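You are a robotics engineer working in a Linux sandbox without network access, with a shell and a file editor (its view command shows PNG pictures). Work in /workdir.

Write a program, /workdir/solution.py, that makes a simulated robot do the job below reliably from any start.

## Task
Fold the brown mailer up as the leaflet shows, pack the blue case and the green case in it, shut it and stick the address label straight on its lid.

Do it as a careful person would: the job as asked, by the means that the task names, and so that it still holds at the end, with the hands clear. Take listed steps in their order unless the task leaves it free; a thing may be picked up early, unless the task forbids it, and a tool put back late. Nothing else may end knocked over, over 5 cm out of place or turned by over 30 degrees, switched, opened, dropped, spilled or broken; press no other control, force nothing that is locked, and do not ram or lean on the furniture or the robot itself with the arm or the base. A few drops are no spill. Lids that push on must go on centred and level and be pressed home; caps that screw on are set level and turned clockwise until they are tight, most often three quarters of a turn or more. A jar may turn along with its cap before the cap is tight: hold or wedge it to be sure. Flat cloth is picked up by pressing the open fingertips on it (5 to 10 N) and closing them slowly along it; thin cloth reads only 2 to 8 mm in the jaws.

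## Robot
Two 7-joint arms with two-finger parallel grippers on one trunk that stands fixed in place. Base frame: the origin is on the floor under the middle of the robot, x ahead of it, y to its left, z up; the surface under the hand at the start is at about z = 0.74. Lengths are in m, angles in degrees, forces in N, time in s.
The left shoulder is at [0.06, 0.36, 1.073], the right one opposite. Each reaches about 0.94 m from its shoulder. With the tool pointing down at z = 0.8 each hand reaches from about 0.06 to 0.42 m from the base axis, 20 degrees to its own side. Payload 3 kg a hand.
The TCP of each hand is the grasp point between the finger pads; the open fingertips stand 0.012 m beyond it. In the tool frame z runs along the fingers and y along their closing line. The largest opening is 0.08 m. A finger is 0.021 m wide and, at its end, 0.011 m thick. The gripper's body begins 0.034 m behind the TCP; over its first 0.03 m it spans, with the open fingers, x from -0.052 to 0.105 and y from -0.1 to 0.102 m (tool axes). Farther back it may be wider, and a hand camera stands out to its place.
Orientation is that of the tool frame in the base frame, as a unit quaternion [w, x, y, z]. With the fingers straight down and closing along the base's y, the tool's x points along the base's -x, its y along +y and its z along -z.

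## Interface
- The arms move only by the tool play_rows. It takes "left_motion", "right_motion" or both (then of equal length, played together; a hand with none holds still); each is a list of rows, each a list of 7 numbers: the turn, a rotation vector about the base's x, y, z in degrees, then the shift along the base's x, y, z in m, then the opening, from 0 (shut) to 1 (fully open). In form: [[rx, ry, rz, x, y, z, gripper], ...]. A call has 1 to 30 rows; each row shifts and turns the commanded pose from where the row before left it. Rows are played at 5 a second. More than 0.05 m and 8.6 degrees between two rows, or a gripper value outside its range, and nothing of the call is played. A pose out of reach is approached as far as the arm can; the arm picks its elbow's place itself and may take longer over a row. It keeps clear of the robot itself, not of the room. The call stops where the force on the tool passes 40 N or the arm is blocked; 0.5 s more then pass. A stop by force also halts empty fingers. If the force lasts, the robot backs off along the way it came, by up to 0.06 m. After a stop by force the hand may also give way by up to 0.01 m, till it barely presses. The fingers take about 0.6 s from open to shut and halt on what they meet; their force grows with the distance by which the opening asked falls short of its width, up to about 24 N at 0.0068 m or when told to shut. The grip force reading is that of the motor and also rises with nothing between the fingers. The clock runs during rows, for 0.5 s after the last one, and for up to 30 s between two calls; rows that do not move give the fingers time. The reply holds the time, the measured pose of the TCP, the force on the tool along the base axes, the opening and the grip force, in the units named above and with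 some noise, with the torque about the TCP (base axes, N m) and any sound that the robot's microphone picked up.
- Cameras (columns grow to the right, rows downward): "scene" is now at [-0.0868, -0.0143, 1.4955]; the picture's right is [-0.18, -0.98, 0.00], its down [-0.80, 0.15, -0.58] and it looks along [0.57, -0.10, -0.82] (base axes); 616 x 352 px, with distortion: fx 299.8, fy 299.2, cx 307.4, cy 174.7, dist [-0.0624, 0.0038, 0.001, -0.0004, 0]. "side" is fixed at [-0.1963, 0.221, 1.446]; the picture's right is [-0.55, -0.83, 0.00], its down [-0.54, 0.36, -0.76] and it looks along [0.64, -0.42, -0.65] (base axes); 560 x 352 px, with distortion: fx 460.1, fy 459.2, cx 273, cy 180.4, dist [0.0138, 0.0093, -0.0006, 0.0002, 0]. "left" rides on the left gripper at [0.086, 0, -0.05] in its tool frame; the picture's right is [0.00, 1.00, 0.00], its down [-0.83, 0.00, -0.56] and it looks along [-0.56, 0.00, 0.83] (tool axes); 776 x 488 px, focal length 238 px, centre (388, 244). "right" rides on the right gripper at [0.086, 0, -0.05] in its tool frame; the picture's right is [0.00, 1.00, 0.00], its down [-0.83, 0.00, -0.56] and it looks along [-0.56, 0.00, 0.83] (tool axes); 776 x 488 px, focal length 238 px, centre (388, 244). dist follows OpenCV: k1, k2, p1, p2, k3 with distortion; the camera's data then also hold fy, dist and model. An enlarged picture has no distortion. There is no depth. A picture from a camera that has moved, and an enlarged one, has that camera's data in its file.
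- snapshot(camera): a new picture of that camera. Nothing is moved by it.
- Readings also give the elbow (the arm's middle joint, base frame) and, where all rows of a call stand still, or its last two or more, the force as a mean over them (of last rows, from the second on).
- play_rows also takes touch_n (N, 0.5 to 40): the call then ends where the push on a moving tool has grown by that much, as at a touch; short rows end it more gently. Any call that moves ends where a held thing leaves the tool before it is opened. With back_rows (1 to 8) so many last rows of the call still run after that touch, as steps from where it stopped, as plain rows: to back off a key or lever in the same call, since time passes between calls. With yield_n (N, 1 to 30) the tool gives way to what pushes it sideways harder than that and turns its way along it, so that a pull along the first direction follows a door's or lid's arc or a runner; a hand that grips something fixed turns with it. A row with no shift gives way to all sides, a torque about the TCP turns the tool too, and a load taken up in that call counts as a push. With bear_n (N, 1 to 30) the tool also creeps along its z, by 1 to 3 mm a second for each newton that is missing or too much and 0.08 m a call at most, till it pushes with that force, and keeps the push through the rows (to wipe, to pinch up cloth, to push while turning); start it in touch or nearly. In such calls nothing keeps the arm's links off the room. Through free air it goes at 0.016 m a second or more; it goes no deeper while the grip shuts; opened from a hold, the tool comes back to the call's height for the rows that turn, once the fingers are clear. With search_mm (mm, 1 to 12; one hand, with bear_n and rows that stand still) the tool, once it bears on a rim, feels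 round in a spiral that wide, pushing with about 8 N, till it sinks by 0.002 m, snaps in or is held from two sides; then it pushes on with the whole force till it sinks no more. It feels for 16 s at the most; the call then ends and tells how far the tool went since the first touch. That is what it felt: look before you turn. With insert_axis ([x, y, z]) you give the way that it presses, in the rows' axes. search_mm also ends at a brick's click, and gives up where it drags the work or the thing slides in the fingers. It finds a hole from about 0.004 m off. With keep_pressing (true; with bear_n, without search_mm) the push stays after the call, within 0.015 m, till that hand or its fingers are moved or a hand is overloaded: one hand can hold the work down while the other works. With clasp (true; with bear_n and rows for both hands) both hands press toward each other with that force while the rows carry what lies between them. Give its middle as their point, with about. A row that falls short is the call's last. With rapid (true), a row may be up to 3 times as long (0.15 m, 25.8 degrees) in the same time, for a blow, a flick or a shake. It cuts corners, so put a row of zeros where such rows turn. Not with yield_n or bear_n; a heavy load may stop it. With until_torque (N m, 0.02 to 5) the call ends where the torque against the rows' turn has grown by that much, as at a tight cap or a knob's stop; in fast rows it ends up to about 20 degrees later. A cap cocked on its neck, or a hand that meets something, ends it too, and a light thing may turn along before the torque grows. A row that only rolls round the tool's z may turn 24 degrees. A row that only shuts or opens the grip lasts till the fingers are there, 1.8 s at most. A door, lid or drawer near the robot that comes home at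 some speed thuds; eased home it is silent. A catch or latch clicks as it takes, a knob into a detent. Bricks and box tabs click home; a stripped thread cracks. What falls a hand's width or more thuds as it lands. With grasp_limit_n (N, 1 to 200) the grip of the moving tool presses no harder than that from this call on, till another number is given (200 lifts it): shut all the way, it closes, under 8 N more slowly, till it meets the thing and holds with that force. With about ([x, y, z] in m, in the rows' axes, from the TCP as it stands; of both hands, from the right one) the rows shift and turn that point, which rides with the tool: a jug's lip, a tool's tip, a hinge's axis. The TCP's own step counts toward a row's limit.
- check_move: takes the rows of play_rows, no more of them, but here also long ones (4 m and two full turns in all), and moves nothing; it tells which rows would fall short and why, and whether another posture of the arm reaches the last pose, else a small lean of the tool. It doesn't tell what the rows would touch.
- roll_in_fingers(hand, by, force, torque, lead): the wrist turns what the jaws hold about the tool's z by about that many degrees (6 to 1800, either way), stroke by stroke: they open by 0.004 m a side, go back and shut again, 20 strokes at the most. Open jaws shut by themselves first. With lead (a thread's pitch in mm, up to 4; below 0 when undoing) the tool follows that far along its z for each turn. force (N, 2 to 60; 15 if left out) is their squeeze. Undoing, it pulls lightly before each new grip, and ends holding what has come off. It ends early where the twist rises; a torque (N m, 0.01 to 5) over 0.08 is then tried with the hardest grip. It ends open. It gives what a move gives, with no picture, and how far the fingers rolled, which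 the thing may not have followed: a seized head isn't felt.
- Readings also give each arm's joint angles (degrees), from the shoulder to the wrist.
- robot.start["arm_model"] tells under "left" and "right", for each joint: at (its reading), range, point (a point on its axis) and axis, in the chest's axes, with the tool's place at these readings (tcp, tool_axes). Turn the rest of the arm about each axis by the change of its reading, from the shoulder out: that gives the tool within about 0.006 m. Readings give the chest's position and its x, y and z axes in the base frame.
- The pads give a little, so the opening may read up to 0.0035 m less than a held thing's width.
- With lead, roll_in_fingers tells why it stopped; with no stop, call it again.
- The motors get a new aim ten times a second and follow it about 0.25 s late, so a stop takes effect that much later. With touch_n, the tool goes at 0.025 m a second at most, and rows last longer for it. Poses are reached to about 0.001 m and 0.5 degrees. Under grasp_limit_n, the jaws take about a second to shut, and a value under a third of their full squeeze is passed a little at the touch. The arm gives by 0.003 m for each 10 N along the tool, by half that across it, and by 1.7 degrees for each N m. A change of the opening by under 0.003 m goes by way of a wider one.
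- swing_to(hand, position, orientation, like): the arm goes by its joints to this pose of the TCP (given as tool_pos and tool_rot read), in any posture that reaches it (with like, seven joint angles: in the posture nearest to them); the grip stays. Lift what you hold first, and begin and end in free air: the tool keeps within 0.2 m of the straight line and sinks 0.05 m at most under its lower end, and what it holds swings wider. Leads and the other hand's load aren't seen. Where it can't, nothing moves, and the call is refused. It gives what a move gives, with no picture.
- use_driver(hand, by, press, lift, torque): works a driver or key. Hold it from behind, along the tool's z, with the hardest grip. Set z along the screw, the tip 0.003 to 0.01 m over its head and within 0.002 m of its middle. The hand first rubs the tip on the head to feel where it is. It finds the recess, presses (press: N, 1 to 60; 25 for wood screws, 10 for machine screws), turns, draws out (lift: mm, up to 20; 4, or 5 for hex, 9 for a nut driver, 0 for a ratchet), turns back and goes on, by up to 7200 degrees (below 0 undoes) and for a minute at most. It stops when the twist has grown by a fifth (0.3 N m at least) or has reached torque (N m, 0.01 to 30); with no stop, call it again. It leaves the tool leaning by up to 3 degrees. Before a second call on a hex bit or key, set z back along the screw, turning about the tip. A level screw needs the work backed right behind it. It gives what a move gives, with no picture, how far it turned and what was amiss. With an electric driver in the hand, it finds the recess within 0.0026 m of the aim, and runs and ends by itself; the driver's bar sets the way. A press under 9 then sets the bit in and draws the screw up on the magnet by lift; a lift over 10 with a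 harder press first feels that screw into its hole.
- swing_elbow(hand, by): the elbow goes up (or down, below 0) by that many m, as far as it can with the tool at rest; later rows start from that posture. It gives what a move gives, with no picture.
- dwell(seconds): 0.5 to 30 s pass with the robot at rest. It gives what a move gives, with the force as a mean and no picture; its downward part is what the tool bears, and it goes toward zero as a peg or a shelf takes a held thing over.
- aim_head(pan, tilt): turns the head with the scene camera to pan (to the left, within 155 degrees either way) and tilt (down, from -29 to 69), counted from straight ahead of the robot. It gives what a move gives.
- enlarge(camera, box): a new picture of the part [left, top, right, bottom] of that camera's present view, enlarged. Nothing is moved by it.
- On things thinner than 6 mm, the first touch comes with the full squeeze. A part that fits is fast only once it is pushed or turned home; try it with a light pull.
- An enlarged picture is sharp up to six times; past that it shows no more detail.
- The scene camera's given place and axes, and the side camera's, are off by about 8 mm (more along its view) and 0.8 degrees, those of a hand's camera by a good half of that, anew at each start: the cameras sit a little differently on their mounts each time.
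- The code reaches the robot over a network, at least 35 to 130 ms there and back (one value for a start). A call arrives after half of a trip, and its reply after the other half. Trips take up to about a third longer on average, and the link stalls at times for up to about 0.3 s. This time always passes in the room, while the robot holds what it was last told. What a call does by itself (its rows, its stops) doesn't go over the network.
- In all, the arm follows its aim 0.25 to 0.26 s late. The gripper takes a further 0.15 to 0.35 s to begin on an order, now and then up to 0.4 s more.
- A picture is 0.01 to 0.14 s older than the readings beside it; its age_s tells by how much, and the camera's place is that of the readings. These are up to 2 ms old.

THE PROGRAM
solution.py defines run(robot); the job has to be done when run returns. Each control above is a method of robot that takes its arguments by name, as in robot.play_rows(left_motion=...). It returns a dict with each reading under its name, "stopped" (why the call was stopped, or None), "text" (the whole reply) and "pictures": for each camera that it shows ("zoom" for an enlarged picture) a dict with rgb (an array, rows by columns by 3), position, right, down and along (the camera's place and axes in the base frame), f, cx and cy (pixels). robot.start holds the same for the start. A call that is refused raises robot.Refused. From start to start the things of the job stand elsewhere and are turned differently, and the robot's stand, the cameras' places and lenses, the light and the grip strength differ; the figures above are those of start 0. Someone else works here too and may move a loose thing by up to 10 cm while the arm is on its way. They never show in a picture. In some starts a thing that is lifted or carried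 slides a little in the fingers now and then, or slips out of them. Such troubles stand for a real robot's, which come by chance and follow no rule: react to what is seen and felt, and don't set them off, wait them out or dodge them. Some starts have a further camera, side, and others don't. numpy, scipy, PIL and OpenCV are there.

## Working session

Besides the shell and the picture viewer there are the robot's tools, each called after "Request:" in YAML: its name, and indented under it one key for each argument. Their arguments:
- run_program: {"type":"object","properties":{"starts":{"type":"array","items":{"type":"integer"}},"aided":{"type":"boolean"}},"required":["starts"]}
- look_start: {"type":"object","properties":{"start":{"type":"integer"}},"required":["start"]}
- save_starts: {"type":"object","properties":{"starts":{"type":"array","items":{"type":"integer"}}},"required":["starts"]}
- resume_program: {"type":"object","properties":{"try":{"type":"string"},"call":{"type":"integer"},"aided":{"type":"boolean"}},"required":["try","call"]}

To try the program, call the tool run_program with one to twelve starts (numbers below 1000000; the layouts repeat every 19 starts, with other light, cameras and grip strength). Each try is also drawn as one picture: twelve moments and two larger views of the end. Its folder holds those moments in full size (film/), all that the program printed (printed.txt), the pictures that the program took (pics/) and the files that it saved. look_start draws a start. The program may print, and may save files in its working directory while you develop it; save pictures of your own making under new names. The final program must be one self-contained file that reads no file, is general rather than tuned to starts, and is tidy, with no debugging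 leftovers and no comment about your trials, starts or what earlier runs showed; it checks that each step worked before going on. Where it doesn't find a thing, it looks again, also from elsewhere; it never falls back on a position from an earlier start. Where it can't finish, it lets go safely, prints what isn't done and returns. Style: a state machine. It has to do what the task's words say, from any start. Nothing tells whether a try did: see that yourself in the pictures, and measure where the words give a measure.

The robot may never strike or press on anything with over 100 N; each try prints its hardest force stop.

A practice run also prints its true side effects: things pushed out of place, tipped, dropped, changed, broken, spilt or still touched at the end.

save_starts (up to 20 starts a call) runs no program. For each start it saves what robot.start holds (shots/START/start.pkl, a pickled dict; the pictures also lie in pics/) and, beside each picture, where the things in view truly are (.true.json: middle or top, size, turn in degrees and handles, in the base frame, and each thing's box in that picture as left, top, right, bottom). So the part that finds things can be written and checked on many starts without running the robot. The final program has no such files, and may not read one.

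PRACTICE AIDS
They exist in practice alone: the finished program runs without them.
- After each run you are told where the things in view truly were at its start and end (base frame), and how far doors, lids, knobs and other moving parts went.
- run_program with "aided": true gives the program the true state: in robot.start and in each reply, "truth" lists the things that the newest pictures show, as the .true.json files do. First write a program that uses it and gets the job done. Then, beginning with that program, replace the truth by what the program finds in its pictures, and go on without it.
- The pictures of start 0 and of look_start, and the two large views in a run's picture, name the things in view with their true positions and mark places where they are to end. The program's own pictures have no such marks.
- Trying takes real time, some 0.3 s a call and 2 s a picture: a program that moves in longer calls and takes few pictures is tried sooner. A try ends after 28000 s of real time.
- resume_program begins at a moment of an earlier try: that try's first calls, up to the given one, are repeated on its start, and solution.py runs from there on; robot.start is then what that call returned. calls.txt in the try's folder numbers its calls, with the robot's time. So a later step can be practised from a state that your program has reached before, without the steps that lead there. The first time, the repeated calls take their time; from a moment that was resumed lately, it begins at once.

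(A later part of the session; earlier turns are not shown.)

```bash
cd /workdir/dev; cat job.py
```

```text
# ---------------------------------------------------------------- the job

class Bench:
    """Where there is room for each stage of the work, reckoned from the mat's front right corner (m).

    The leaflet stands behind the mat, a wall and the feeder to its right, and tall fixtures beside its front left corner.
    """

    def __init__(self, front, right, label):
        near = max(0.36, np.clip(0.5, front + 0.04, front + 0.06))
        easy = max(near, 0.47)
        feeder = label.point((0, 50, 0))[1] + 0.06 * (abs(cos(label.yaw)) + abs(sin(label.yaw)))

        def place(x, from_right, yaw=-90):
            return Site(vec(x, right + from_right, TABLE), yaw)

        self.wall = right - 0.015
        self.turning = place(max(near, front + 0.085), np.interp(near, [0.36, 0.43], [0.53, 0.48]))
        self.walls = place(near, max(feeder - right + 0.23, np.interp(near, [0.36, 0.43, 0.5, 0.55], [0.55, 0.48, 0.48, 0.43])),
                           np.interp(near, [0.5, 0.55], [-90, -98]))
        nearer = max(0, near - front - 0.074)
        self.overhang = place(near - nearer, max(feeder + 0.23, self.walls.origin[1] - 1.8 * max(0, nearer - 0.02)) - right, self.walls.yaw)
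        self.ends = {"right": place(easy, np.clip(feeder - right + 0.335, 0.48, 0.555)), "left": place(easy, 0.47)}
        self.slots = [place(easy + behind, 0.755, 90) for behind in (0.155, 0.235)]
        self.fixtures = np.array([place(front + behind, 0.879).origin for behind in np.linspace(0.06, 0.13, 4)])

    def room(self, pose):
        """The gap between an upright hand and the tall fixtures, in mm."""
        outline = [(0, y, 0) for y in np.linspace(-0.09, 0.09, 7)] + [(x, 0, 0) for x in (-0.03, 0.03, 0.06, 0.09)]
        return np.linalg.norm((pose.p + outline @ pose.R.T)[:, None, :2] - self.fixtures[:, :2], axis=2).min() / MM - 33


class State(Enum):
    SURVEY = "finding the things"
    CLEAR = "clearing the cases off the work place"
    ARRANGE = "drawing the blank's front wall over the bench's edge"
    FRONT_FLAP = "raising the front wall"
    PLACE = "pushing the blank to its place"
    TUCK_FLAP = "raising the tuck flap"
    BACK_WALL = "standing the back wall up"
    FRONT_WALL = "standing the front wall up"
    RIGHT_EARS = "folding the right ears in"
    RIGHT_FLAP = "raising the right side"
    NUDGE = "setting the back wall upright"
    RIGHT_WALL = "rolling the right side in"
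    TRIM = "keeping the back wall upright"
    LEFT_EARS = "folding the left ears in"
    LEFT_FLAP = "raising the left side"
    LEFT_WALL = "rolling the left side in"
    PACK = "packing the cases"
    LEFT_WING = "folding the lid's left wing"
    RIGHT_WING = "folding the lid's right wing"
    SQUARE = "setting the front wall upright"
    TUCK = "creasing the tuck"
    SHUT = "shutting the lid"
    HOME = "pressing the lid home"
    LABEL = "sticking the label on"
    PRESS = "pressing the label down"
    DONE = "done"


class Job:
    """Each state does one step and checks it. It returns the state to go to, or None for the next one."""

    ATTEMPTS = 6
    VIEWPOINTS = ((0.50, 0.26, 8, -4), (0.38, 0.40, -8, 4), (0.56, 0.34, 0, 0))  # of the hands (m) and the head (degrees)

    def __init__(self, robot):
        self.robot, self.hands = robot, Hands(robot)
        self.eyes = Eyes(robot, self.hands)
        left, right = self.left, self.right = [Worker(self.hands, self.eyes, hand) for hand in HANDS]
        self.troubles = Trouble, robot.Refused
        self.viewpoints = cycle(self.VIEWPOINTS)
        self.bench = self.label = None
        self.packed = []
        self.attempt = 0
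        self.steps = {
            State.SURVEY: self.survey, State.CLEAR: self.clear, State.ARRANGE: lambda: self.arrange(self.bench.overhang, 9),
            State.FRONT_FLAP: self.raise_front, State.PLACE: lambda: self.arrange(self.bench.walls, 25), State.TUCK_FLAP: self.raise_tuck,
            State.BACK_WALL: self.stand_back_wall, State.FRONT_WALL: self.stand_front_wall,
            State.RIGHT_EARS: partial(self.fold_ears, right), State.RIGHT_FLAP: partial(self.raise_side, right), State.NUDGE: self.nudge,
            State.RIGHT_WALL: partial(self.roll_side, right), State.TRIM: self.trim,
            State.LEFT_EARS: partial(self.fold_ears, left), State.LEFT_FLAP: partial(self.raise_side, left),
            State.LEFT_WALL: partial(self.roll_side, left),
            State.PACK: self.pack, State.LEFT_WING: partial(self.fold_wing, left), State.RIGHT_WING: partial(self.fold_wing, right),
            State.SQUARE: self.square, State.TUCK: self.crease_tuck, State.SHUT: self.shut, State.HOME: self.press_home,
            State.LABEL: self.stick_label, State.PRESS: self.press_label}

    def run(self, state=State.SURVEY):
        order, entered = list(State), []
        while state is not State.DONE and entered.count(state) < self.ATTEMPTS:
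            entered.append(state)
            self.attempt = entered.count(state)
            try:
                state = self.steps[state]() or order[order.index(state) + 1]
                self.eyes.settle()
            except self.troubles as trouble:
                print(f"Trouble {state.value}: {trouble}")
                with suppress(*self.troubles):
                    self.recover(trouble)
        self.withdraw()
        left_over = [step.value for step in order[order.index(state):-1]]
        print("Not done: " + "; ".join(left_over) if left_over else "The mailer is folded, packed, shut and labelled.")

    def recover(self, trouble):
        for worker in (self.left, self.right):
            if not worker.holding:
                worker.draw_off()
        if isinstance(trouble, Lost):
            self.look_elsewhere()

    def look_elsewhere(self):
        ahead, aside, *head = next(self.viewpoints)
        self.left.rest(ahead, aside)
        self.right.rest(ahead, aside)
        self.eyes.turn_head(*head)
        if self.bench:
            self.eyes.recover_mailer()

    def withdraw(self):
        for worker in (self.left, self.right):
            try:
                worker.rest()
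            except self.troubles:
                with suppress(*self.troubles):
                    worker.draw_off()

    def expect(self, name, least):
        self.eyes.check_mailer()
        if self.eyes.angles[name] < least:
            raise Trouble(f"the {name} stands at only {self.eyes.angles[name]:.0f} degrees")

    def by_attempt(self, *choices):
        return choices[(self.attempt - 1) % len(choices)]

    def steady(self, worker, part=None):
        """Has the other hand hold the mailer for this one: by that part, or else the left hand by its flap and the right by its wall."""
        holder, usual = (self.left, "flap") if worker is self.right else (self.right, "wall")
        worker.let_go()
        if holder.holding in ("base", "lid"):
            worker.rest()
        holder.hold(part or usual)

    # ---- making room

    def survey(self):
        if self.attempt == 1:
            self.left.rest()
            self.right.rest()
        self.eyes.survey()
        self.bench = Bench(*self.eyes.mat * MM, self.eyes.label)
        self.hands.arms["right"].wall = self.bench.wall

    def take_case(self, colour, offsets, goal):
        """Takes the case in a grip that leaves the hand room and lets it go on to the goal. Returns the grip's offset."""
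        with suppress(Lost):
            self.eyes.find_case(colour)
        case, arm = self.eyes.cases[colour], self.hands.arms["left"]

        def way(heading, offset):
            pose, later = (site.grip((offset, 0, z), DOWN, OUTWARD, 0) for site, z in ((Site(case.origin, heading), 3), (goal, 50)))
            return [self.left.overhead(pose), pose, later, self.left.overhead(later)]

        def find():
            seen = self.eyes.find_case(colour)
            return Site(seen.origin, heading + wrap(seen.yaw - heading, 180))

        grips = [(heading, offset) for heading in (case.yaw, case.yaw + 180) for offset in offsets]
        for heading, offset in sorted(grips, key=lambda grip: abs(grip[1]) / 20 - min(self.bench.room(way(*grip)[1]), 20) - 2 * sin(grip[0])):
            if arm.postures(way(heading, offset)):
                self.left.take_case(Site(case.origin, heading), find, offset, way(heading, offset)[2])
                return offset
        raise Trouble(f"the {colour} case is out of reach")

    def clear(self):
        def distance(colour, slot):
            return np.linalg.norm(self.eyes.cases[colour].origin - slot.origin)

        def waiting():
            return [colour for colour in CASES if min(distance(colour, slot) for slot in self.bench.slots) > 12 * MM]

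        def room(move):
            colour, slot = move
            other = self.eyes.cases[CASES[colour == CASES[0]]]
            return min(np.linalg.norm(other.point((x, 0, 0)) - slot.point((y, 0, 0))) for x in (-23, 23) for y in (-23, 0, 23))

        for _ in CASES:
            if waiting():
                colour, slot = max(((colour, slot) for colour in waiting() for slot in self.bench.slots), key=room)
                self.left.park_case(slot, self.take_case(colour, (0, -36, 36), slot))
                self.eyes.cases[colour] = slot
                self.eyes.find_case(colour)
        if waiting():
            raise Trouble("a case is not where it was put")

    def arrange(self, goal, within):
        """Drags and turns the blank to that site, within so many mm."""
        self.eyes.check_mailer()
        for _ in range(10):
            by = wrap(goal.yaw - self.eyes.site.yaw)
            shift = (self.bench.turning if abs(by) > 35 else goal).point(MIDDLE) - self.eyes.site.point(MIDDLE)
            if abs(shift[0]) < within * MM and abs(shift[1]) < max(12, within) * MM and abs(by) < 3 + within / 9:
                return
            for worker in (self.left, self.right):
                if worker.holding or worker is self.left and np.linalg.norm(shift) > 60 * MM:
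                    worker.rest()
            if np.linalg.norm(shift) > 60 * MM:
                ahead = np.clip(0.45 - self.eyes.site.point(MIDDLE)[0] - shift[0] / 2, 0, 0.07)
                drag(self.hands, self.eyes, {self.right: vec(ahead, 0, 0) - unit(shift) * 30 * MM}, shift / DRAGGED, 0)
            else:
                by = np.clip(by / DRAGGED, -80, 80)
                apart = turn(UP, -by / 2) @ vec(0, 0.105, 0)
                drag(self.hands, self.eyes, {self.right: -apart, self.left: apart}, shift / DRAGGED, by)
        raise Trouble("the blank does not come to its place")

    def make_room(self, worker):
        """Draws the mailer by its left flap to where this hand has room at its end."""
        goal = self.bench.ends[worker.hand]
        for _ in range(3):
            shift = goal.origin - self.eyes.site.origin
            if abs(shift[0]) < 20 * MM and -20 * MM < shift[1] * worker.side < 8 * MM and abs(wrap(goal.yaw - self.eyes.site.yaw)) < 7:
                return
            self.left.let_go()
            self.right.rest()
            self.left.draw(goal)

    # ---- folding

    def lifter(self, part):
        """The hand that has room to raise the front wall and the tuck; the other one pins that part down."""
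        lifter, holder = (self.left, self.right) if self.bench.walls.origin[0] < 0.4 else (self.right, self.left)
        if holder.holding != part:
            lifter.rest()
        holder.hold(part)
        return lifter

    def raise_front(self):
        lifter = self.lifter("base")
        if np.linalg.norm(self.eyes.site.origin - self.bench.overhang.origin) > 25 * MM:
            return State.ARRANGE
        lifter.raise_flap(FRONT_WALL, self.by_attempt(7, 9, 5.5, 12), GENTLE)
        self.expect("front wall", 22)

    def raise_tuck(self):
        """A flap that slips off the pad keeps a slight bend, which gives the pad a better hold the next time."""
        part, lift = self.by_attempt(("lid", BRISK), ("base", GENTLE))
        for newtons in (4.5, 6):
            self.lifter(part).raise_flap(TUCK_FLAP, newtons, lift)
            self.eyes.check_mailer()
            if self.eyes.angles["tuck flap"] > 22:
                return
        raise Trouble("the tuck flap did not stay up")

    def stand_back_wall(self):
        self.steady(self.right)
        if self.eyes.angles["back wall"] < 50:
            if self.eyes.angles["tuck flap"] < 16:
                return State.TUCK_FLAP
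            self.right.draw_back_wall()
            self.expect("back wall", 50)
        self.right.crease_wall(1)
        self.expect("back wall", 72)

    def stand_front_wall(self):
        self.make_room(self.right)
        self.steady(self.right)
        self.right.crease_wall(-1)
        self.expect("front wall", 72)

    def fold_ears(self, worker):
        self.make_room(worker)
        for end, name in ((-1, "front ear"), (1, "back ear")):
            if self.eyes.angles[f"{worker.hand} {name}"] < 70:
                self.steady(worker)
                worker.fold_ear(end)
                self.expect(f"{worker.hand} {name}", 70)

    def raise_side(self, worker):
        self.steady(worker)
        worker.raise_flap(SIDE_FLAP, *self.by_attempt((4, GENTLE), (4, BRISK), (3, BRISK), (5, GENTLE), (5, BRISK), (3, GENTLE)))
        self.eyes.check_mailer()
        if sum(worker.side_angles()) < 24:
            raise Trouble("the side flap did not stay up")

    def nudge(self):
        """The first side catches both walls by their ears, so these have to be nearly upright then."""
        self.steady(self.right)
        self.right.nudge_back_wall()
        self.expect("back wall", 76 if self.attempt < 3 else 60)

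    def roll_side(self, worker):
        self.steady(worker)
        clicked = worker.roll_side()
        self.eyes.check_mailer()
        if not clicked and sum(worker.side_angles()) < 255:
            raise Trouble("the tab did not click home")

    def trim(self):
        if self.eyes.angles["back wall"] < 80:
            self.nudge()

    # ---- packing, shutting, labelling

    def pack(self):
        def in_box():
            return self.eyes.share_in_box(colour) > 0.65

        for colour in CASES[len(self.packed):]:
            self.steady(self.left)
            if self.attempt == 1 or not in_box():
                self.take_case(colour, (0,), self.left.site)
                self.left.pack_case()
                if not in_box():
                    raise Trouble(f"the {colour} case is not in the box")
            self.packed.append(colour)

    def fold_wing(self, worker):
        self.steady(worker, "wall's front" if worker is self.right else "wall")
        worker.fold_wing()
        self.expect(f"{worker.hand} lid wing", 86 if self.attempt < 3 else 75)

    def square(self):
        """Only an upright front wall holds the tuck."""
        if self.eyes.angles["front wall"] < 82:
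            self.steady(self.right, "wall's edge")
            self.right.square_front_wall()
            self.expect("front wall", 80 if self.attempt < 3 else 0)

    def crease_tuck(self):
        self.steady(self.right, "wall's edge")
        self.right.crease_tuck()
        self.expect("tuck flap", 35)

    def shut(self):
        self.steady(self.right, "wall's edge")
        if self.eyes.slopes()[1] < 150:
            if self.eyes.slopes()[1] > 118:
                self.right.reopen_lid()
            self.right.tuck_in(*self.right.tip_lid())
            self.expect("lid", 150 - self.eyes.slopes()[0])

    def press_home(self):
        self.steady(self.right, "wall's edge")
        self.right.press_lid()
        self.eyes.check_mailer()
        if self.eyes.slopes()[1] < 150:
            return State.SHUT
        if self.eyes.slopes()[1] < 172:
            raise Trouble("the lid does not go home")

    def stick_label(self):
        self.left.rest()
        if self.attempt > 1:
            with suppress(Lost):
                self.label = self.eyes.find_stuck_label()
        if not self.label:
            self.right.lay_label(self.right.take_label(self.eyes.find_label))
            self.right.rest()
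            self.label = self.eyes.find_stuck_label()

    def press_label(self):
        self.right.press_label(self.label)
        self.right.rest()
        self.label = self.eyes.find_stuck_label()
        if self.eyes.slopes()[1] < 168:
            return State.SHUT


def run(robot):
    Job(robot).run()
```

```bash
cd /workdir/dev; sed -n 304,342p fold.py; cat core.py shape.py
```

```text
        self.move(self.aim.backed(50))

    def roll_side(self):
        """Rolls a half-raised side flap over the ears with one finger and presses its tab home. Tells whether it clicked."""
        def finger(x, z, width, lean):
            """While it is high, the hand also leans forward to pass the lid's wing."""
            bow = turn(OUTWARD, np.interp(z, [23, 60], [0, 7]))
            return self.grip((x, -10, z), bow @ leaning(OUTWARD, lean), bow @ FRONT, width, INWARD, width / 2 + FINGER)

        def behind(outer, bend, width, lean, off=0):
            """The inner finger behind the inner wall, 16 mm from its edge."""
            inner = outer + bend
            edge = vec(SIDE_X, HINGE_Z) + (HINGE_Z + off) * vec(sin(inner), -cos(inner))
            edge += sum(length * vec(cos(a), sin(a)) for length, a in ((WALL, outer), (6.7, outer + bend / 2), (59.5, inner)))
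            return finger(*edge - 16 * vec(cos(inner), sin(inner)), width, lean)

        def cradle(part, width=42, off=0):
            """The fingers astride a flap that has sprung back from being rolled, that far on its way up."""
            outer, bend = self.side_angles()
            outer = np.interp(part, [0, 1], [np.clip(outer, 40, 84), 84])
            return behind(outer, np.interp(part, [0, 1], [min(bend, 182 - outer), 98]), width, np.interp(outer, [45, 85], [42, 25]), off)

        latched = {"outer wall": 90, "wall top": 95, "inner wall": 85}
        if sum(self.side_angles()) > 115:
            self.travel(cradle(0, 64, 15).raised(40), cradle(1), finger(44, 25, 32, 0))
            self.look()
            self.move(cradle(0, 64, 15).raised(40), cradle(0, 64, 15), cradle(0, 52, 3), *map(cradle, np.linspace(0, 1, 6)), step=7)
            self.foresee(latched)
        else:
            self.travel(finger(208, 80, 0, 8), finger(208, 13, 0, 8), behind(65, 78, 74, 26), finger(44, 25, 32, 0))
            self.look()
            self.foresee(latched)
            self.move(finger(208, 25, 0, 8), step=25)
            self.move(*[finger(x, z, 0, lean) for x, z, lean in ((208, 13, 8), (199, 13, 11), (193, 19, 14), (186, 27, 16), (177, 34, 17), (166, 40, 17))], step=8)
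            self.move(*[behind(*stage) for stage in ((6, 66, 0, 22), (18, 66, 0, 22), (30, 66, 0, 22), (40, 68, 20, 25), (52, 72, 50, 25), (65, 78, 74, 26))], step=12)
            self.move(*[behind(*stage) for stage in ((75, 82, 76, 27), (82, 86, 74, 28), (85, 89, 64, 28), (87, 92, 55, 27), (88, 95, 50, 25))], step=7)
        self.move(*[finger(*stage) for stage in ((33, 50, 46, 19), (34, 40, 42, 12), (38, 31, 38, 6), (44, 25, 32, 0))], step=5)
        return self.latch_side()

import re
from contextlib import suppress
from dataclasses import dataclass
from enum import Enum
from functools import partial
from itertools import cycle, product

import cv2
import numpy as np
from scipy.linalg import block_diag
from scipy.optimize import least_squares
from scipy.spatial.transform import Rotation

MM = 1e-3
UP = np.array([0.0, 0.0, 1.0])
HANDS = ("left", "right")
TABLE = 0.74
FULL_OPENING = 80.0
TIP = 12.0      # mm from the TCP to the fingertips
GIVE = 0.3      # mm by which the arm gives for each newton along the tool
FINGER = 11.0   # mm, thickness of a fingertip


class Trouble(Exception):
    """A step did not go as it should."""


class Lost(Trouble):
    """A thing is not seen."""


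# ---------------------------------------------------------------- geometry

def vec(*values):
    return np.array(values, float)


def unit(v):
    return np.asarray(v, float) / np.linalg.norm(v)


def cos(degrees):
    return np.cos(np.radians(degrees))


def sin(degrees):
    return np.sin(np.radians(degrees))


def wrap(degrees, period=360):
    return (degrees + period / 2) % period - period / 2


def turn(axis, degrees):
    return Rotation.from_rotvec(unit(axis) * degrees, degrees=True).as_matrix()


def turn_between(start, end):
    return Rotation.from_matrix(end @ start.T).as_rotvec(degrees=True)


@dataclass
class Pose:
    """A hand: its TCP (m), its axes and its opening (mm)."""
    p: np.ndarray
    R: np.ndarray
    width: float

    def shifted(self, by):
        return Pose(self.p + by, self.R, self.width)

    def raised(self, mm):
        return self.shifted(UP * mm * MM)

    def backed(self, mm):
        return self.shifted(-self.R[:, 2] * mm * MM)

    def opened(self, width):
        return Pose(self.p, self.R, width)

    def turned(self, axis, degrees, about):
        R = turn(axis, degrees)
        return Pose(about + R @ (self.p - about), R @ self.R, self.width)


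@dataclass
class Site:
    """Axes on the table, in mm. With side = -1, x is mirrored, so one path serves both ends of the mailer."""
    origin: np.ndarray
    yaw: float
    side: int = 1

    def facing(self, side):
        return Site(self.origin, self.yaw, side)

    def vector(self, v):
        return turn(UP, self.yaw) @ (np.asarray(v, float) * [self.side, 1, 1])

    def point(self, at):
        return self.origin + self.vector(at) * MM

    def components(self, v):
        return (turn(UP, self.yaw).T @ v) * [self.side, 1, 1]

    def local(self, p):
        return self.components(p - self.origin) / MM

    def grip(self, at, along, camera, width, toward=None, by=0.0):
        """The pose with the fingers along `along` and the fingertips' middle at `at`.

        With `toward`, it is the point `by` mm to that side on the closing line that lies at `at`.
        """
        z = unit(self.vector(along))
        y = unit(np.cross(z, self.vector(camera)))
        p = self.point(at) - z * TIP * MM
        if toward is not None:
            p = p - y * np.sign(y @ self.vector(toward)) * by * MM
        return Pose(p, np.column_stack([np.cross(y, z), y, z]), width)


DOWN, FRONT, BACK, INWARD, OUTWARD = vec(0, 0, -1), vec(0, -1, 0), vec(0, 1, 0), vec(-1, 0, 0), vec(1, 0, 0)


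def leaning(toward, degrees):
    """The fingers' direction for a hand that leans over to that side."""
    return DOWN * cos(degrees) - unit(toward) * sin(degrees)


# ---------------------------------------------------------------- motion

class Hands:
    """Plays paths of poses and keeps track of what each hand was last told."""

    def __init__(self, robot):
        self.robot = robot
        self.reply = robot.start if "left_tool_pos" in robot.start else robot.dwell(seconds=0.5)
        self.aim = {hand: self.measured(hand) for hand in HANDS}
        self.arms = {hand: Arm(hand, robot.start["arm_model"][hand], self.reply) for hand in HANDS}
        self.heard = ""

    def measured(self, hand):
        w, x, y, z = self.reply[hand + "_tool_rot"]
        return Pose(np.array(self.reply[hand + "_tool_pos"]), Rotation.from_quat([x, y, z, w]).as_matrix(),
                    self.width(hand))

    def width(self, hand):
        return float(np.clip(self.reply[hand + "_gripper_width"] / MM, 0, FULL_OPENING))

    def force(self, hand):
        return np.array(self.reply[hand + "_force"])

    def torque(self, hand):
        return np.array(self.reply[hand + "_ft_torque"])

    def joints(self, hand):
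        return np.radians(self.reply[hand + "_joint angles"])

    def take_over(self, hand):
        self.aim[hand] = self.measured(hand).opened(self.aim[hand].width)

    def steps(self, paths, step, swing):
        """Cuts the hands' paths into equally many steps of at most `step` mm and `swing` degrees."""
        poses = {hand: [self.aim[hand]] for hand in paths}
        for goals in zip(*paths.values()):
            legs = [(done, done[-1], goal, turn_between(done[-1].R, goal.R)) for done, goal in zip(poses.values(), goals)]
            size = max(max(np.linalg.norm(goal.p - last.p) / MM / step, np.linalg.norm(spin) / swing) for _, last, goal, spin in legs)
            count = max(1, int(np.ceil(size - 1e-6)))
            for done, last, goal, spin in legs:
                done += [Pose(last.p + (goal.p - last.p) * part, Rotation.from_rotvec(spin * part, degrees=True).as_matrix() @ last.R, goal.width)
                         for part in np.arange(1, count + 1) / count]
        return poses

    def fell_short(self):
        misses = re.findall(r"short by ([\d.]+) m and ([\d.]+) degrees", self.reply["text"])
        return "out of reach" in self.reply["text"] and (not misses or any(float(way) > 3 * MM or float(angle) > 2 for way, angle in misses))

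    def play(self, paths, step=45, swing=8, rest=0, patience=4, **options):
        """Plays the hands' paths together. Returns why they were stopped, or None.

        Card that shifts in the fingers stops a call as if it had been dropped; `patience` is how often to go on then.
        """
        poses = {hand: path + path[-1:] * rest for hand, path in self.steps(paths, step, swing).items()}
        for first in range(0, len(next(iter(poses.values()))) - 1, 30):
            parts = {hand: path[first:first + 31] for hand, path in poses.items()}
            rows = {hand + "_motion": [np.r_[turn_between(a.R, b.R), b.p - a.p, np.clip(b.width / FULL_OPENING, 0, 1)].tolist()
                                       for a, b in zip(part, part[1:])] for hand, part in parts.items()}
            self.reply = self.robot.play_rows(**rows, **options)
            self.heard += self.reply["text"]
            for hand, part in parts.items():
                self.aim[hand] = part[-1].shifted(self.aim[hand].p - part[0].p)
            stopped = self.reply["stopped"]
            if stopped or self.fell_short():
                for hand in HANDS:
                    self.take_over(hand)
                row = re.search(r"in row (\d+)", stopped or "")
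                if row and "left the tool" in stopped and patience:
                    return self.play({hand: path[first + int(row[1]):] for hand, path in poses.items()}, patience=patience - 1, **options)
                return stopped or "out of reach"
            for hand in paths if "bear_n" in options else ():
                aim = self.aim[hand]
                axis = vec(*options.get("insert_axis", aim.R[:, 2]))
                crept = (self.measured(hand).p - aim.p - GIVE * MM * self.force(hand)) @ axis
                self.aim[hand] = aim.shifted(axis * crept)
        return None

    def move_both(self, paths, **options):
        """Plays paths that have to run to their end."""
        stopped = self.play(paths, **options)
        if stopped:
            raise Trouble(f"the {' and '.join(paths)} hand was stopped: {stopped}")

    def move(self, hand, *path, **options):
        self.move_both({hand: path}, **options)

    def swing(self, hand, pose, *later):
        """Goes to a pose by the joints, into a posture from which the hand can go straight on through the later poses."""
        arm, other = self.arms[hand], HANDS[hand == "left"]
        outward, now = vec(0, 1 if hand == "left" else -1, 0), self.joints(hand)
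        room = min(-3, arm.wall_gap(now) - 5), min(35, arm.gap(now, self.arms[other], self.joints(other)) - 5)

        def clear(way, gap=room[1]):
            return way is not None and all(arm.wall_gap(q) > room[0] and arm.gap(q, self.arms[other], self.joints(other)) > gap for q in way)

        for _, posture in arm.postures([pose, *later]):
            for aside in (0, 0.07, -0.07, 0.14, -0.14, 0.21):
                goal = pose.shifted(outward * aside)
                level = Pose(goal.p, self.aim[hand].R, self.aim[hand].width)
                last_leg = arm.follow(posture, [goal])
                if not clear(last_leg, 0):
                    continue
                if not clear(np.linspace(now, last_leg[-1], 12)):
                    first_leg = arm.follow(now, [level])
                    if not clear(first_leg, 0) or not clear(np.linspace(first_leg[-1], last_leg[-1], 12)):
                        continue
                    self.move(hand, level)
                    now = self.joints(hand)
                if self.swing_to(hand, goal, last_leg[-1]):
                    return self.move(hand, pose) if aside else None
        raise Trouble(f"the {hand} hand finds no way to its place")

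    def swing_to(self, hand, pose, angles):
        x, y, z, w = Rotation.from_matrix(pose.R).as_quat()
        try:
            self.reply = self.robot.swing_to(hand=hand, position=pose.p.tolist(), orientation=[w, x, y, z], like=np.degrees(angles).tolist())
        except self.robot.Refused:
            return False
        self.aim[hand] = pose.opened(self.aim[hand].width)
        if self.reply["stopped"]:
            self.take_over(hand)
            raise Trouble(f"the {hand} hand was stopped: {self.reply['stopped']}")
        return True


# ---------------------------------------------------------------- the mailer (mm; x along the base, y toward the lid)

CARD = 3.0
HINGE_Z = CARD / 2
WALL_Y = 45.6        # front and back creases
WALL = 58.0          # height of the walls
RIM_Z = WALL + CARD
EAR_X = 80.0
SIDE_X = 83.2        # creases of the outer side walls
FLAP_X = 204.5       # ends of the side flaps
LID = 87.6
WING_X = 72.0
TUCK_Y = WALL_Y + WALL + LID
TUCK = 50.8
MIDDLE = (0, 30, 0)  # the flat blank needs least room when it turns about this point

LABEL_X = 19.0       # the label's place on the lid
LABEL_THIRD = 22.0   # the label bends at its thirds
FEEDER_Z = 75.0


@dataclass
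class Flap:
    """A flap of the flat blank: a point of its crease, where it points, its length, and the angles that raising it leaves."""
    crease: np.ndarray
    outward: np.ndarray
    length: float
    raised: dict

    def at(self, out, up):
        return self.crease + self.outward * out + UP * up


FRONT_WALL = Flap(vec(60, -WALL_Y, 0), FRONT, WALL, {"front wall": 35})
TUCK_FLAP = Flap(vec(37, TUCK_Y, 0), BACK, TUCK, {"tuck flap": 38, "lid": 0, "back wall": 0})
SIDE_FLAP = Flap(vec(FLAP_X - 60, 0, 0), OUTWARD, 63, {"outer wall": 0, "wall top": 15, "inner wall": 20})
SIDE_PARTS = tuple(SIDE_FLAP.raised)
CASES = ("blue", "green")
CASE_SIZE = (98.0, 52.0, 16.0)
```

```bash
cd /workdir/dev; cat dbg.py e50.py sum.sh sec.sh; ls /workdir/data/067 /workdir/data/067/* | head -40; ls /workdir
```

```text
import sys,pickle,builtins,copy,time,traceback
np.set_printoptions(precision=1,suppress=True,linewidth=220)
class D: log=None; state=''; looks=[]; n=0; pics=[]; told={}; T=[]; PEEK={}; E=None
def log(*a):
    D.log=D.log or open('log.txt','w'); builtins.print(*a,file=D.log,flush=True)
def print(*a):
    log('PRINT',*a)
    if not str(a[0]).startswith('Trouble'): builtins.print(str(a[0])[:60])
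def short(n): return {'lid':'lid','tuck flap':'tuck'}.get(n,''.join(w[0] for w in n.split()))
def angs(A): return ' '.join('%s=%.0f'%(short(k),v) for k,v in A.items() if abs(v)>2)
def parts(T): return {t['name'][13:]:t for t in T if t['name'].startswith('brown mailer')}
class Spy:
    def __init__(s,r): s.r=r; s.start=r.start; s.Refused=r.Refused; s.last=r.start
    def __getattr__(s,n):
        def f(**k):
            D.n+=1; fr=sys._getframe(1); names=[]
            while fr and fr.f_code.co_name!='run':
                if fr.f_code.co_name not in('move','move_both','play','swing_to','<lambda>','<listcomp>'): names.append('%s:%d'%(fr.f_code.co_name,fr.f_lineno))
                fr=fr.f_back
            try: r=getattr(s.r,n)(**k)
            except s.r.Refused as e: log(D.n,n,names[:2],'REFUSED',str(e)[:300]); raise
            if n in('snapshot','enlarge'): D.pics.append((D.n,next(iter(r['pictures'])))); D.T=D.T+(r.get('truth') or []); return r
            s.last=r; S=getattr(D.E,'site',None) or Site(vec(0,0,.74),0); t='%d t%.0f %s'%(D.n,r['clock'],'<'.join(names[:2]))
            for h in HANDS:
                if h+'_motion' in k or k.get('hand')==h or r['stopped']:
                    t+=' %s p%s F%s w%.1f'%(h[0].upper(),'[%.0f %.0f %.1f]'%tuple(S.local(np.array(r[h+'_tool_pos']))),S.components(np.array(r[h+'_force'])).round().astype(int),r[h+'_gripper_width']*1000)
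                    if n=='swing_to' or r['stopped'] or r[h+'_joint angles'][3]>163: t+=' q%s'%np.round(r[h+'_joint angles']).astype(int)
            extra=[l[:260] for l in r['text'].split('\n') if l and not l.startswith(('clock','left_','right_','chest','head','truth'))]
            extra=[l for l in extra if r['stopped'] or any(w in l for w in('heard','reach','short','meet','itself'))]
            log(t,*extra)
            who=names[0].split(':')[0] if names else ''
            if who in D.PEEK and 'truth' in s.start and n=='play_rows' and (who!='raise_flap' or 'bear_n' in k and D.state!='FRONT_FLAP'):
                D.n+=1; N=parts(s.r.snapshot(camera='left' if 'left_motion' in k else 'right').get('truth') or [])
                log('  PEEK #%d'%D.n,' '.join('%s=%s'%(short(k),N[k]['now']) for k in N if short(k) in D.PEEK[who].split()),'at %s %.1f'%(S.local(vec(*N['']['centre'])),wrap(N['']['yaw']-S.yaw)) if '' in N else '')
            return r
        return f
def watch(name):
    f=getattr(Eyes,name)
    def g(s,*a):
        top=not getattr(D,'inside',0); D.inside=getattr(D,'inside',0)+1; out=None; t0=time.process_time(); by=sys._getframe(1).f_code.co_name; by=sys._getframe(2).f_code.co_name if by in('look','find','in_box') else by
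        if top: D.pics=[]; D.T=[]; D.fits=[]; before=pickle.loads(pickle.dumps(dict(site=s.site and (s.site.origin,s.site.yaw),angles=s.angles,ranges=s.ranges,bent=s.bent,errors=s.cameras.errors,cov=s.cameras.covariance,balance=s.balance,mat=s.mat,cases={k:(v.origin,v.yaw) for k,v in s.cases.items()},label=s.label and (s.label.origin,s.label.yaw))))
        try: out=f(s,*a); return out
        except Trouble as e: out='LOST'; raise
        finally:
            D.inside-=1
            if top:
                D.looks.append(dict(kind=name,args=a,state=D.state,by=by,n=D.n,pics=D.pics,truth=D.T,before=before,reply={k:v for k,v in s.hands.reply.items() if k not in('pictures','truth','text')}))
                t='   %s %d #%d m%s cpu%.1f'%({'check_mailer':'look'}.get(name,name),len(D.looks)-1,D.n,'/'.join('%.2f'%m for m in D.fits[-3:]),time.process_time()-t0)
                if isinstance(out,str): t+=' LOST'
                N=parts(D.T); D.err=''
                if s.site and name not in('find_case','find_label'):
                    t+=' @%.0f %.0f %.1f %s'%(*s.site.origin[:2]*1000,s.site.yaw,angs(s.angles))
                    if '' in N: e=np.r_[-s.site.local(vec(*N['']['centre']))[:2],wrap(s.site.yaw-N['']['yaw'])]; D.err+=' e%s'%e if abs(e).max()>1.6 else ''; D.err+=' tilt%d'%N['']['tilt'] if N['']['tilt']>1 else ''
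                    D.err+=''.join(' %s:%s'%(short(k),v['now']) for k,v in N.items() if 'now' in v and abs(v['now']-s.angles[k])>5)
                    if D.err: t+=' TRUE'+D.err
                if isinstance(out,Site):
                    c=[x for x in D.T if x['name']==('case' if name=='find_case' else 'address label')]; t+=' %s %s %.1f'%(a[:1],out.origin[:2]*1000,out.yaw)
                    if c: c=min(c,key=lambda x:np.linalg.norm(x['centre'][:2]-out.origin[:2])); t+=' err %s %.1f z%.0f tilt%s'%(out.origin[:2]*1000-vec(*c['centre'][:2])*1000,wrap(out.yaw-c['yaw'],180),c['centre'][2]*1000-740,c['tilt'])
                    if name=='find_stuck_label': print('label on lid %s %.1f'%(s.site.local(out.origin)[:2],wrap(out.yaw-s.site.yaw,180)))
                if name=='share_in_box' and not isinstance(out,str): t+=' %s %.2f %s'%(a[0],out,{(*s.site.local(vec(*x['centre'])).round().astype(int).tolist(),round(wrap(x['yaw']-s.site.yaw,180)),x['tilt']) for x in D.T if x['name']=='case'})
                if name=='survey': t+=' mat %s'%s.mat
                log(t)
    setattr(Eyes,name,g)
for _n in('survey','check_mailer','find_case','find_label','find_stuck_label','share_in_box'): watch(_n)
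_fit=Cameras.fit
def fit(*a,**k): r=_fit(*a,**k); D.fits.append(r.matched); return r
Cameras.fit=fit
def run(robot):
    if 'arm_model' not in robot.start: robot.start['arm_model']=MODEL
    job=Job(Spy(robot)); D.E=job.eyes; D.model=robot.start['arm_model']
    def told(state,f):
        def g():
            D.state=state.name; log('=====',state.name,'call',D.n); D.err=''
            try: return f()
            finally:
                A=job.eyes.angles; S=job.eyes.site; new={k:v for k,v in A.items() if abs(v-D.told.get(k,0))>4}; D.told.update(new)
                log('PRINT %s t%.0f #%d'%(state.name,job.hands.reply['clock'],D.n),'@%.0f %.0f %.0f'%(*S.origin[:2]*1000,S.yaw) if S else '',' '.join('%s=%.0f'%(short(k),v) for k,v in new.items()),'TRUE'+D.err if D.err else '')
                pickle.dump(dict(looks=D.looks,model=D.model),open('looks.pkl','wb'))
        return g
    job.steps={k:told(k,f) for k,f in job.steps.items()}
    first=tweak(job)
    try:
        if first is not False: job.run(*[first] if first else [])
    except Exception: log('PRINT CRASH',traceback.format_exc()); raise
def tweak(job): pass
D.PEEK={'raise_flap':'bw lid tuck row rwt riw low lwt liw','nudge_back_wall':'bw lid rbe'}
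#!/bin/bash
r=$1; shift; for k in "$@"; do echo "== $k"; grep -E "PRINT|PEEK|walls" /workdir/runs/${r}_start$k/log.txt | grep -v -E "^PRINT (SURVEY|Not done|CLEAR)" | sed 's/^PRINT //; s/; the commanded pose.*//; s/(the readings are from after the stop)//; s/^Trouble [^:]*:/  !/; s/hand was stopped: stopped in//; s/the force on the tool passed its limit at//' | cut -c1-${W:-150}; done
#!/bin/bash
# sec.sh run start STATE nth : one section of a log
awk -v s="===== $3 " -v n="${4:-1}" 'index($0,"=====")==1{on=0; if(index($0,s)==1){c++; if(c==n||n==0) on=1}} on' /workdir/runs/$1_start$2/log.txt | grep -v -E "STALE|^PRINT [A-Z_]+ t" | sed 's/<[a-z_]*:[0-9]*//; s/ stale:.*//; s/; the commanded pose.*//; s/(the readings are from after the stop)//' | cut -c1-${5:-200}
/workdir/data/067:
067_start11
067_start12
067_start13
067_start14
067_start16
067_start19
067_start2
067_start23
067_start25
067_start28
067_start5
067_start8

/workdir/data/067/067_start11:
calls.txt
film
film.png
log.txt
looks.pkl
pics
printed.txt
solution.py

/workdir/data/067/067_start12:
calls.txt
film
film.png
log.txt
looks.pkl
pics
printed.txt
solution.py

/workdir/data/067/067_start13:
calls.txt
film
film.png
log.txt
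looks.pkl
data
dev
pics
runs
shots
solution.py
start0
```

```bash
cd /workdir/dev; for k in 2 8 14; do echo "#### $k"; ./sec.sh 067 $k RIGHT_FLAP 0 170 | grep -v "swing_to"; ./sec.sh 067 $k LEFT_FLAP 1 170; done
```

```text
#### 2
===== RIGHT_FLAP call 475
476 t567 rise:1016 R p[152 37 251.0] F[1 0 0] w59.7
477 t570 swing:237 R p[186 -1 251.9] F[0 1 1] w59.7 q[  5 -17  14 150  11  46  14]
478 t572 approach:1036 R p[186 -2 60.1] F[0 0 1] w59.7
   look 59 #481 m0.97 cpu0.2 @463 -36 -93.1 fw=83 bw=86 lid=4 lfe=-13 lbe=-13 rfe=95 rbe=92
482 t573 raise_flap:1117 R p[185 -1 33.6] F[ 0 -1  0] w59.7
483 t575 land:1055 R p[187 -1 19.8] F[0 0 0] w59.7
484 t576 bear:993 R p[186 -1 15.2] F[0 0 4] w59.8
485 t577 raise_flap:1121 R p[188 -0 16.7] F[0 1 0] w59.7
486 t579 bear:993 R p[179 -0 15.7] F[0 1 0] w59.7
487 t581 bear:993 R p[176 -0 15.7] F[5 0 0] w60.3
488 t583 bear:993 R p[176 -0 15.7] F[4 0 0] w60.2
489 t585 bear:993 R p[176 0 15.2] F[ 5 -4 10] w60.2
490 t586 bear:993 R p[176 0 15.3] F[4 0 2] w60.5
491 t588 bear:993 R p[176 0 15.3] F[ 4 -1  2] w60.5
492 t591 raise_flap:1138 R p[173 2 43.1] F[4 1 1] w60.5
  PEEK #493 lwt=-1.1 riw=8.3 liw=1.3 low=-0.0 rwt=8.7 row=5.9 at [0. 0. 2.] 0.1
494 t593 raise_flap:1138 R p[163 -0 61.7] F[ 3 -1  1] w60.5
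  PEEK #495 lwt=-1.1 liw=1.3 riw=15.4 low=-0.0 rwt=21.8 row=5.2 at [0. 0. 2.] 0.1
496 t595 raise_flap:1138 R p[145 0 72.7] F[2 1 2] w60.1
  PEEK #497 lwt=-1.1 liw=1.3 low=-0.0 riw=15.9 rwt=44.2 row=2.2 at [0. 0. 2.] 0.1
498 t596 raise_flap:1143 R p[124 -0 77.6] F[1 0 0] w59.7
499 t598 raise_flap:1144 R p[160 -1 92.7] F[1 0 0] w59.6
   look 60 #502 m0.97 cpu0.2 @463 -36 -93.1 fw=83 bw=83 lid=3 lfe=-13 lbe=-13 rfe=95 rbe=92 rwt=15 riw=19 TRUE riw:3.5 rwt:27.9
===== LEFT_FLAP call 604
605 t727 rise:1016 L p[-147 40 251.4] F[ 0 -1  0] w60.4
606 t730 swing:237 L p[-185 -0 251.9] F[1 0 0] w60.4 q[ 15  -8  14 141   8  45  24]
607 t731 approach:1036 L p[-187 2 59.8] F[-1 -1  1] w60.4
   look 73 #610 m0.96 cpu0.2 @472 -54 -88.6 fw=85 bw=85 lid=3 lfe=93 lbe=91 rfe=95 rbe=93 row=90 rwt=96 riw=85 TRUE rfe:89.3
611 t732 raise_flap:1117 L p[-187 3 32.7] F[ 0 -1  0] w60.4
612 t734 land:1055 L p[-184 0 19.3] F[0 0 0] w60.4
613 t736 bear:993 L p[-185 1 14.1] F[ 1 -1  4] w60.0
614 t737 raise_flap:1121 L p[-185 1 14.3] F[1 1 0] w60.4
615 t739 bear:993 L p[-178 -1 15.6] F[0 0 0] w60.4
616 t741 bear:993 L p[-177 0 14.6] F[-3  0  0] w60.5
617 t742 bear:993 L p[-177 0 14.4] F[-4 -2  9] w60.3
618 t744 bear:993 L p[-177 0 14.5] F[-6  0  3] w60.6
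619 t746 bear:993 L p[-177 0 14.5] F[-3  0  2] w60.3
620 t749 raise_flap:1138 L p[-173 0 43.9] F[-3  0  0] w60.4
  PEEK #621 rwt=95.5 liw=7.2 row=89.5 lwt=7.7 riw=83.8 low=6.3 at [0.3 0.8 1. ] -0.4
622 t751 raise_flap:1138 L p[-161 1 60.5] F[0 0 0] w60.1
  PEEK #623 rwt=95.5 row=89.5 riw=83.8 liw=-0.7 lwt=-0.6 low=0.6 at [0.3 0.8 2. ] -0.4
624 t752 raise_flap:1138 L p[-139 -0 66.1] F[-1  1  0] w60.1
  PEEK #625 rwt=95.5 row=89.5 riw=83.8 lwt=-0.6 low=0.6 liw=-0.7 at [0.3 0.8 1. ] -0.4
626 t754 raise_flap:1143 L p[-119 0 70.6] F[ 0  0 -1] w60.1
627 t755 raise_flap:1144 L p[-157 0 87.2] F[0 0 0] w60.1
   look 74 #630 m0.97 cpu0.3 @473 -55 -89.1 fw=85 bw=85 lid=2 lfe=93 lbe=91 rfe=95 rbe=93 row=90 rwt=96 riw=85 TRUE rfe:89.3
PRINT Trouble raising the left side: the side flap did not stay up
631 t757 draw_off:1051 L p[-157 -3 88.1] F[0 0 1] w67.9
632 t759 draw_off:1051 L p[-163 -2 137.2] F[1 0 0] w67.9
633 t760 draw_off:1051 L p[-163 -2 166.9] F[0 0 0] w67.9
#### 8
===== RIGHT_FLAP call 416
417 t520 rise:1016 R p[146 54 252.5] F[0 0 0] w60.3
418 t523 swing:237 R p[184 0 252.8] F[ 0 -1  0] w60.3 q[  9 -13  10 146   8  46  14]
419 t524 approach:1036 R p[185 0 59.6] F[-1  0  0] w60.3
   look 53 #422 m0.98 cpu0.2 @480 -29 -91.7 fw=84 bw=75 lid=5 lfe=-14 lbe=-14 rfe=88 rbe=95
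423 t526 raise_flap:1117 R p[187 -0 33.0] F[0 0 0] w60.3
424 t528 land:1055 R p[186 0 19.6] F[0 0 0] w60.3
425 t530 bear:993 R p[186 -1 14.5] F[ 1 -1  4] w60.3
426 t531 raise_flap:1121 R p[187 -1 14.7] F[0 0 1] w60.3
427 t533 bear:993 R p[179 -0 16.0] F[0 0 0] w60.3
428 t535 bear:993 R p[178 -0 16.0] F[2 1 0] w60.6
429 t536 bear:993 R p[178 -1 15.4] F[ 4 -2  9] w60.6
430 t538 bear:993 R p[178 -1 15.5] F[ 3 -1  3] w60.6
431 t540 bear:993 R p[178 -1 15.5] F[ 4 -1  3] w60.6
432 t543 raise_flap:1138 R p[173 0 44.2] F[3 0 0] w60.5
  PEEK #433 lwt=-1.1 riw=8.5 liw=1.2 low=-0.0 rwt=8.8 row=5.7 at [ 0.3 -0.2  2. ] -0.3
434 t545 raise_flap:1138 R p[162 -0 61.7] F[ 4 -1  1] w60.9
  PEEK #435 lwt=-1.1 liw=1.2 riw=15.3 low=-0.0 rwt=23.2 row=4.2 at [ 0.3 -0.2  2. ] -0.3
436 t547 raise_flap:1138 R p[145 1 71.7] F[2 0 1] w61.0
  PEEK #437 lwt=-1.0 liw=1.2 riw=15.5 low=-0.0 rwt=45.4 row=1.9 at [ 0.3 -0.2  2. ] -0.3
438 t548 raise_flap:1143 R p[122 -0 76.6] F[2 0 1] w60.5
439 t550 raise_flap:1144 R p[161 1 94.2] F[ 0 -1  0] w60.6
   look 54 #442 m0.97 cpu0.3 @481 -29 -91.6 fw=84 bw=75 lid=5 lfe=-14 lbe=-15 rfe=88 rbe=95 rwt=15 riw=18 TRUE riw:3.5 rwt:28.5
===== LEFT_FLAP call 582
583 t745 rise:1016 L p[-150 37 252.2] F[0 0 0] w60.3
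584 t748 swing:237 L p[-185 -0 251.8] F[ 0 -1  1] w60.3 q[ 16  -4  14 136   6  46  27]
585 t750 approach:1036 L p[-186 -2 60.3] F[ 0 -1  0] w60.3
   look 71 #588 m0.96 cpu0.2 @481 -84 -89.6 fw=86 bw=86 lid=3 lfe=93 lbe=94 rfe=88 rbe=96 row=90 rwt=99 riw=85 rlw=-3 TRUE rbe:89.3
589 t751 raise_flap:1117 L p[-185 0 32.3] F[0 0 0] w60.3
590 t753 land:1055 L p[-186 -0 18.1] F[0 0 0] w60.3
591 t755 bear:993 L p[-185 -0 13.9] F[ 0 -1  5] w60.2
592 t756 raise_flap:1121 L p[-185 -1 13.9] F[ 0 -1  0] w60.3
593 t758 bear:993 L p[-177 -0 15.7] F[0 0 1] w60.3
594 t760 bear:993 L p[-177 -1 14.8] F[-2  0  0] w60.8
595 t762 bear:993 L p[-176 1 14.3] F[-4 -2  9] w60.5
596 t763 bear:993 L p[-176 1 14.4] F[-4  0  2] w60.5
597 t765 bear:993 L p[-176 1 14.4] F[-6 -1  2] w60.8
598 t768 raise_flap:1138 L p[-171 0 43.9] F[-3  0  0] w60.7
  PEEK #599 rwt=95.3 liw=7.7 row=89.6 lwt=8.1 riw=84.6 low=5.6 at [0.8 0.2 1. ] -0.4
600 t770 raise_flap:1138 L p[-156 -1 56.8] F[-1 -1  0] w60.4
  PEEK #601 rwt=95.3 row=89.6 riw=84.6 lwt=-0.4 liw=-0.4 low=0.4 at [0.8 0.2 1. ] -0.4
602 t772 raise_flap:1138 L p[-135 1 63.1] F[-1  0  0] w60.4
  PEEK #603 rwt=95.3 row=89.6 riw=84.6 lwt=-0.4 low=0.4 liw=-0.4 at [0.8 0.2 2. ] -0.4
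604 t774 raise_flap:1143 L p[-115 -0 68.6] F[ 0 -1  1] w60.4
605 t776 raise_flap:1144 L p[-153 -1 84.7] F[0 1 1] w60.4
   look 72 #608 m0.96 cpu0.3 @482 -85 -89.8 fw=86 bw=85 lid=2 lfe=93 lbe=94 rfe=88 rbe=96 row=90 rwt=99 riw=85 rlw=-3 TRUE rbe:89.3
PRINT Trouble raising the left side: the side flap did not stay up
609 t778 draw_off:1051 L p[-153 -2 84.8] F[ 0  0 -1] w68.2
610 t779 draw_off:1051 L p[-155 -4 134.5] F[0 0 0] w68.2
611 t781 draw_off:1051 L p[-156 -3 165.3] F[0 1 0] w68.2
#### 14
===== RIGHT_FLAP call 443
444 t541 rise:1016 R p[151 38 251.7] F[0 1 0] w60.5
445 t544 swing:237 R p[187 -1 252.1] F[-1  1  0] w60.5 q[  3 -17  12 150  10  46  10]
446 t545 approach:1036 R p[185 -1 63.0] F[0 0 0] w60.5
   look 55 #449 m0.97 cpu0.2 @467 -58 -92.5 fw=82 bw=85 lid=4 lfe=-12 lbe=-13 rfe=87 rbe=92
450 t546 raise_flap:1117 R p[184 -1 32.9] F[-1  0  0] w60.5
451 t548 land:1055 R p[185 0 18.4] F[0 0 0] w60.5
452 t550 bear:993 R p[185 0 15.5] F[-1  0  3] w60.2
453 t551 raise_flap:1121 R p[184 1 15.2] F[ 0 -1  0] w60.4
454 t553 bear:993 R p[178 1 14.6] F[2 0 0] w60.4
455 t555 bear:993 R p[177 0 14.8] F[ 3 -1  2] w60.9
456 t556 bear:993 R p[177 0 14.7] F[ 3 -3  8] w60.9
457 t558 bear:993 R p[177 0 14.8] F[ 3 -1  3] w60.9
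458 t559 bear:993 R p[177 0 14.8] F[ 3 -1  3] w60.9
459 t563 raise_flap:1138 R p[172 2 44.2] F[4 0 1] w61.0
  PEEK #460 lwt=-1.2 riw=7.6 liw=1.3 low=-0.0 rwt=8.1 row=7.0 at [-1.2  0.5  2. ] -0.5
461 t565 raise_flap:1138 R p[161 1 59.8] F[4 0 1] w61.0
  PEEK #462 lwt=-1.2 liw=1.3 riw=15.5 low=-0.0 rwt=21.7 row=5.2 at [-1.2  0.5  2. ] -0.5
463 t566 raise_flap:1138 R p[143 1 71.5] F[2 1 1] w60.7
  PEEK #464 lwt=-1.2 liw=1.3 low=-0.0 riw=16.5 rwt=44.8 row=1.7 at [-1.2  0.5  2. ] -0.5
465 t568 raise_flap:1143 R p[122 0 77.1] F[1 0 1] w60.4
466 t569 raise_flap:1144 R p[159 0 93.0] F[0 0 1] w60.3
   look 56 #469 m0.97 cpu0.2 @467 -58 -92.5 fw=82 bw=82 lid=3 lfe=-12 lbe=-13 rfe=87 rbe=92 rwt=15 riw=19 TRUE riw:3.9 rwt:27.8
===== LEFT_FLAP call 571
572 t697 rise:1016 L p[-147 38 254.8] F[ 0  0 -1] w59.7
573 t700 swing:237 L p[-184 -0 251.9] F[0 1 1] w59.7 q[ 19  -4  15 136   6  46  31]
574 t702 approach:1036 L p[-184 1 61.2] F[ 0 -1  0] w59.7
   look 69 #577 m0.97 cpu0.7 @473 -103 -88.5 fw=85 bw=86 lfe=95 lbe=94 rfe=86 rbe=92 row=91 rwt=95 riw=85
578 t703 raise_flap:1117 L p[-186 1 33.3] F[-1  0  0] w59.7
579 t705 land:1055 L p[-186 -0 18.6] F[ 1 -1  0] w59.7
580 t707 bear:993 L p[-185 -1 13.8] F[-1  0  4] w59.7
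581 t708 raise_flap:1121 L p[-187 1 15.4] F[ 1  0 -1] w59.7
582 t710 bear:993 L p[-179 -0 16.3] F[-3 -1  0] w59.9
583 t712 bear:993 L p[-179 0 16.3] F[-3  0  0] w60.1
584 t713 bear:993 L p[-179 1 15.3] F[-5 -2  9] w60.2
585 t715 bear:993 L p[-179 1 15.4] F[-4  1  2] w60.2
586 t716 bear:993 L p[-179 1 15.4] F[-4 -1  1] w60.2
587 t720 raise_flap:1138 L p[-174 -1 42.8] F[-4  0  1] w60.2
  PEEK #588 rwt=95.3 liw=7.9 row=89.5 lwt=8.3 riw=84.0 low=5.0 at [-0.2 -0.   1. ] -0.5
589 t722 raise_flap:1138 L p[-158 1 57.2] F[-1  0 -1] w60.0
  PEEK #590 rwt=95.3 row=89.5 riw=84.0 lwt=-0.2 liw=-0.1 low=0.5 at [-0.2 -0.   1. ] -0.5
591 t723 raise_flap:1138 L p[-137 0 64.5] F[0 0 1] w60.0
  PEEK #592 rwt=95.3 row=89.5 riw=84.0 lwt=-0.2 low=0.5 liw=-0.1 at [-0.2 -0.   1. ] -0.5
593 t725 raise_flap:1143 L p[-116 -1 67.9] F[ 0 -1  0] w60.0
594 t726 raise_flap:1144 L p[-154 -1 85.5] F[1 1 1] w60.0
   look 70 #597 m0.96 cpu0.4 @474 -104 -88.7 fw=85 bw=86 lfe=95 lbe=94 rfe=86 rbe=92 row=90 rwt=95 riw=85 TRUE lfe:90.1
PRINT Trouble raising the left side: the side flap did not stay up
598 t728 draw_off:1051 L p[-155 -2 85.6] F[ 0  0 -1] w67.6
599 t730 draw_off:1051 L p[-158 -1 135.7] F[0 0 0] w67.6
600 t731 draw_off:1051 L p[-159 -1 164.8] F[1 1 0] w67.6
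```

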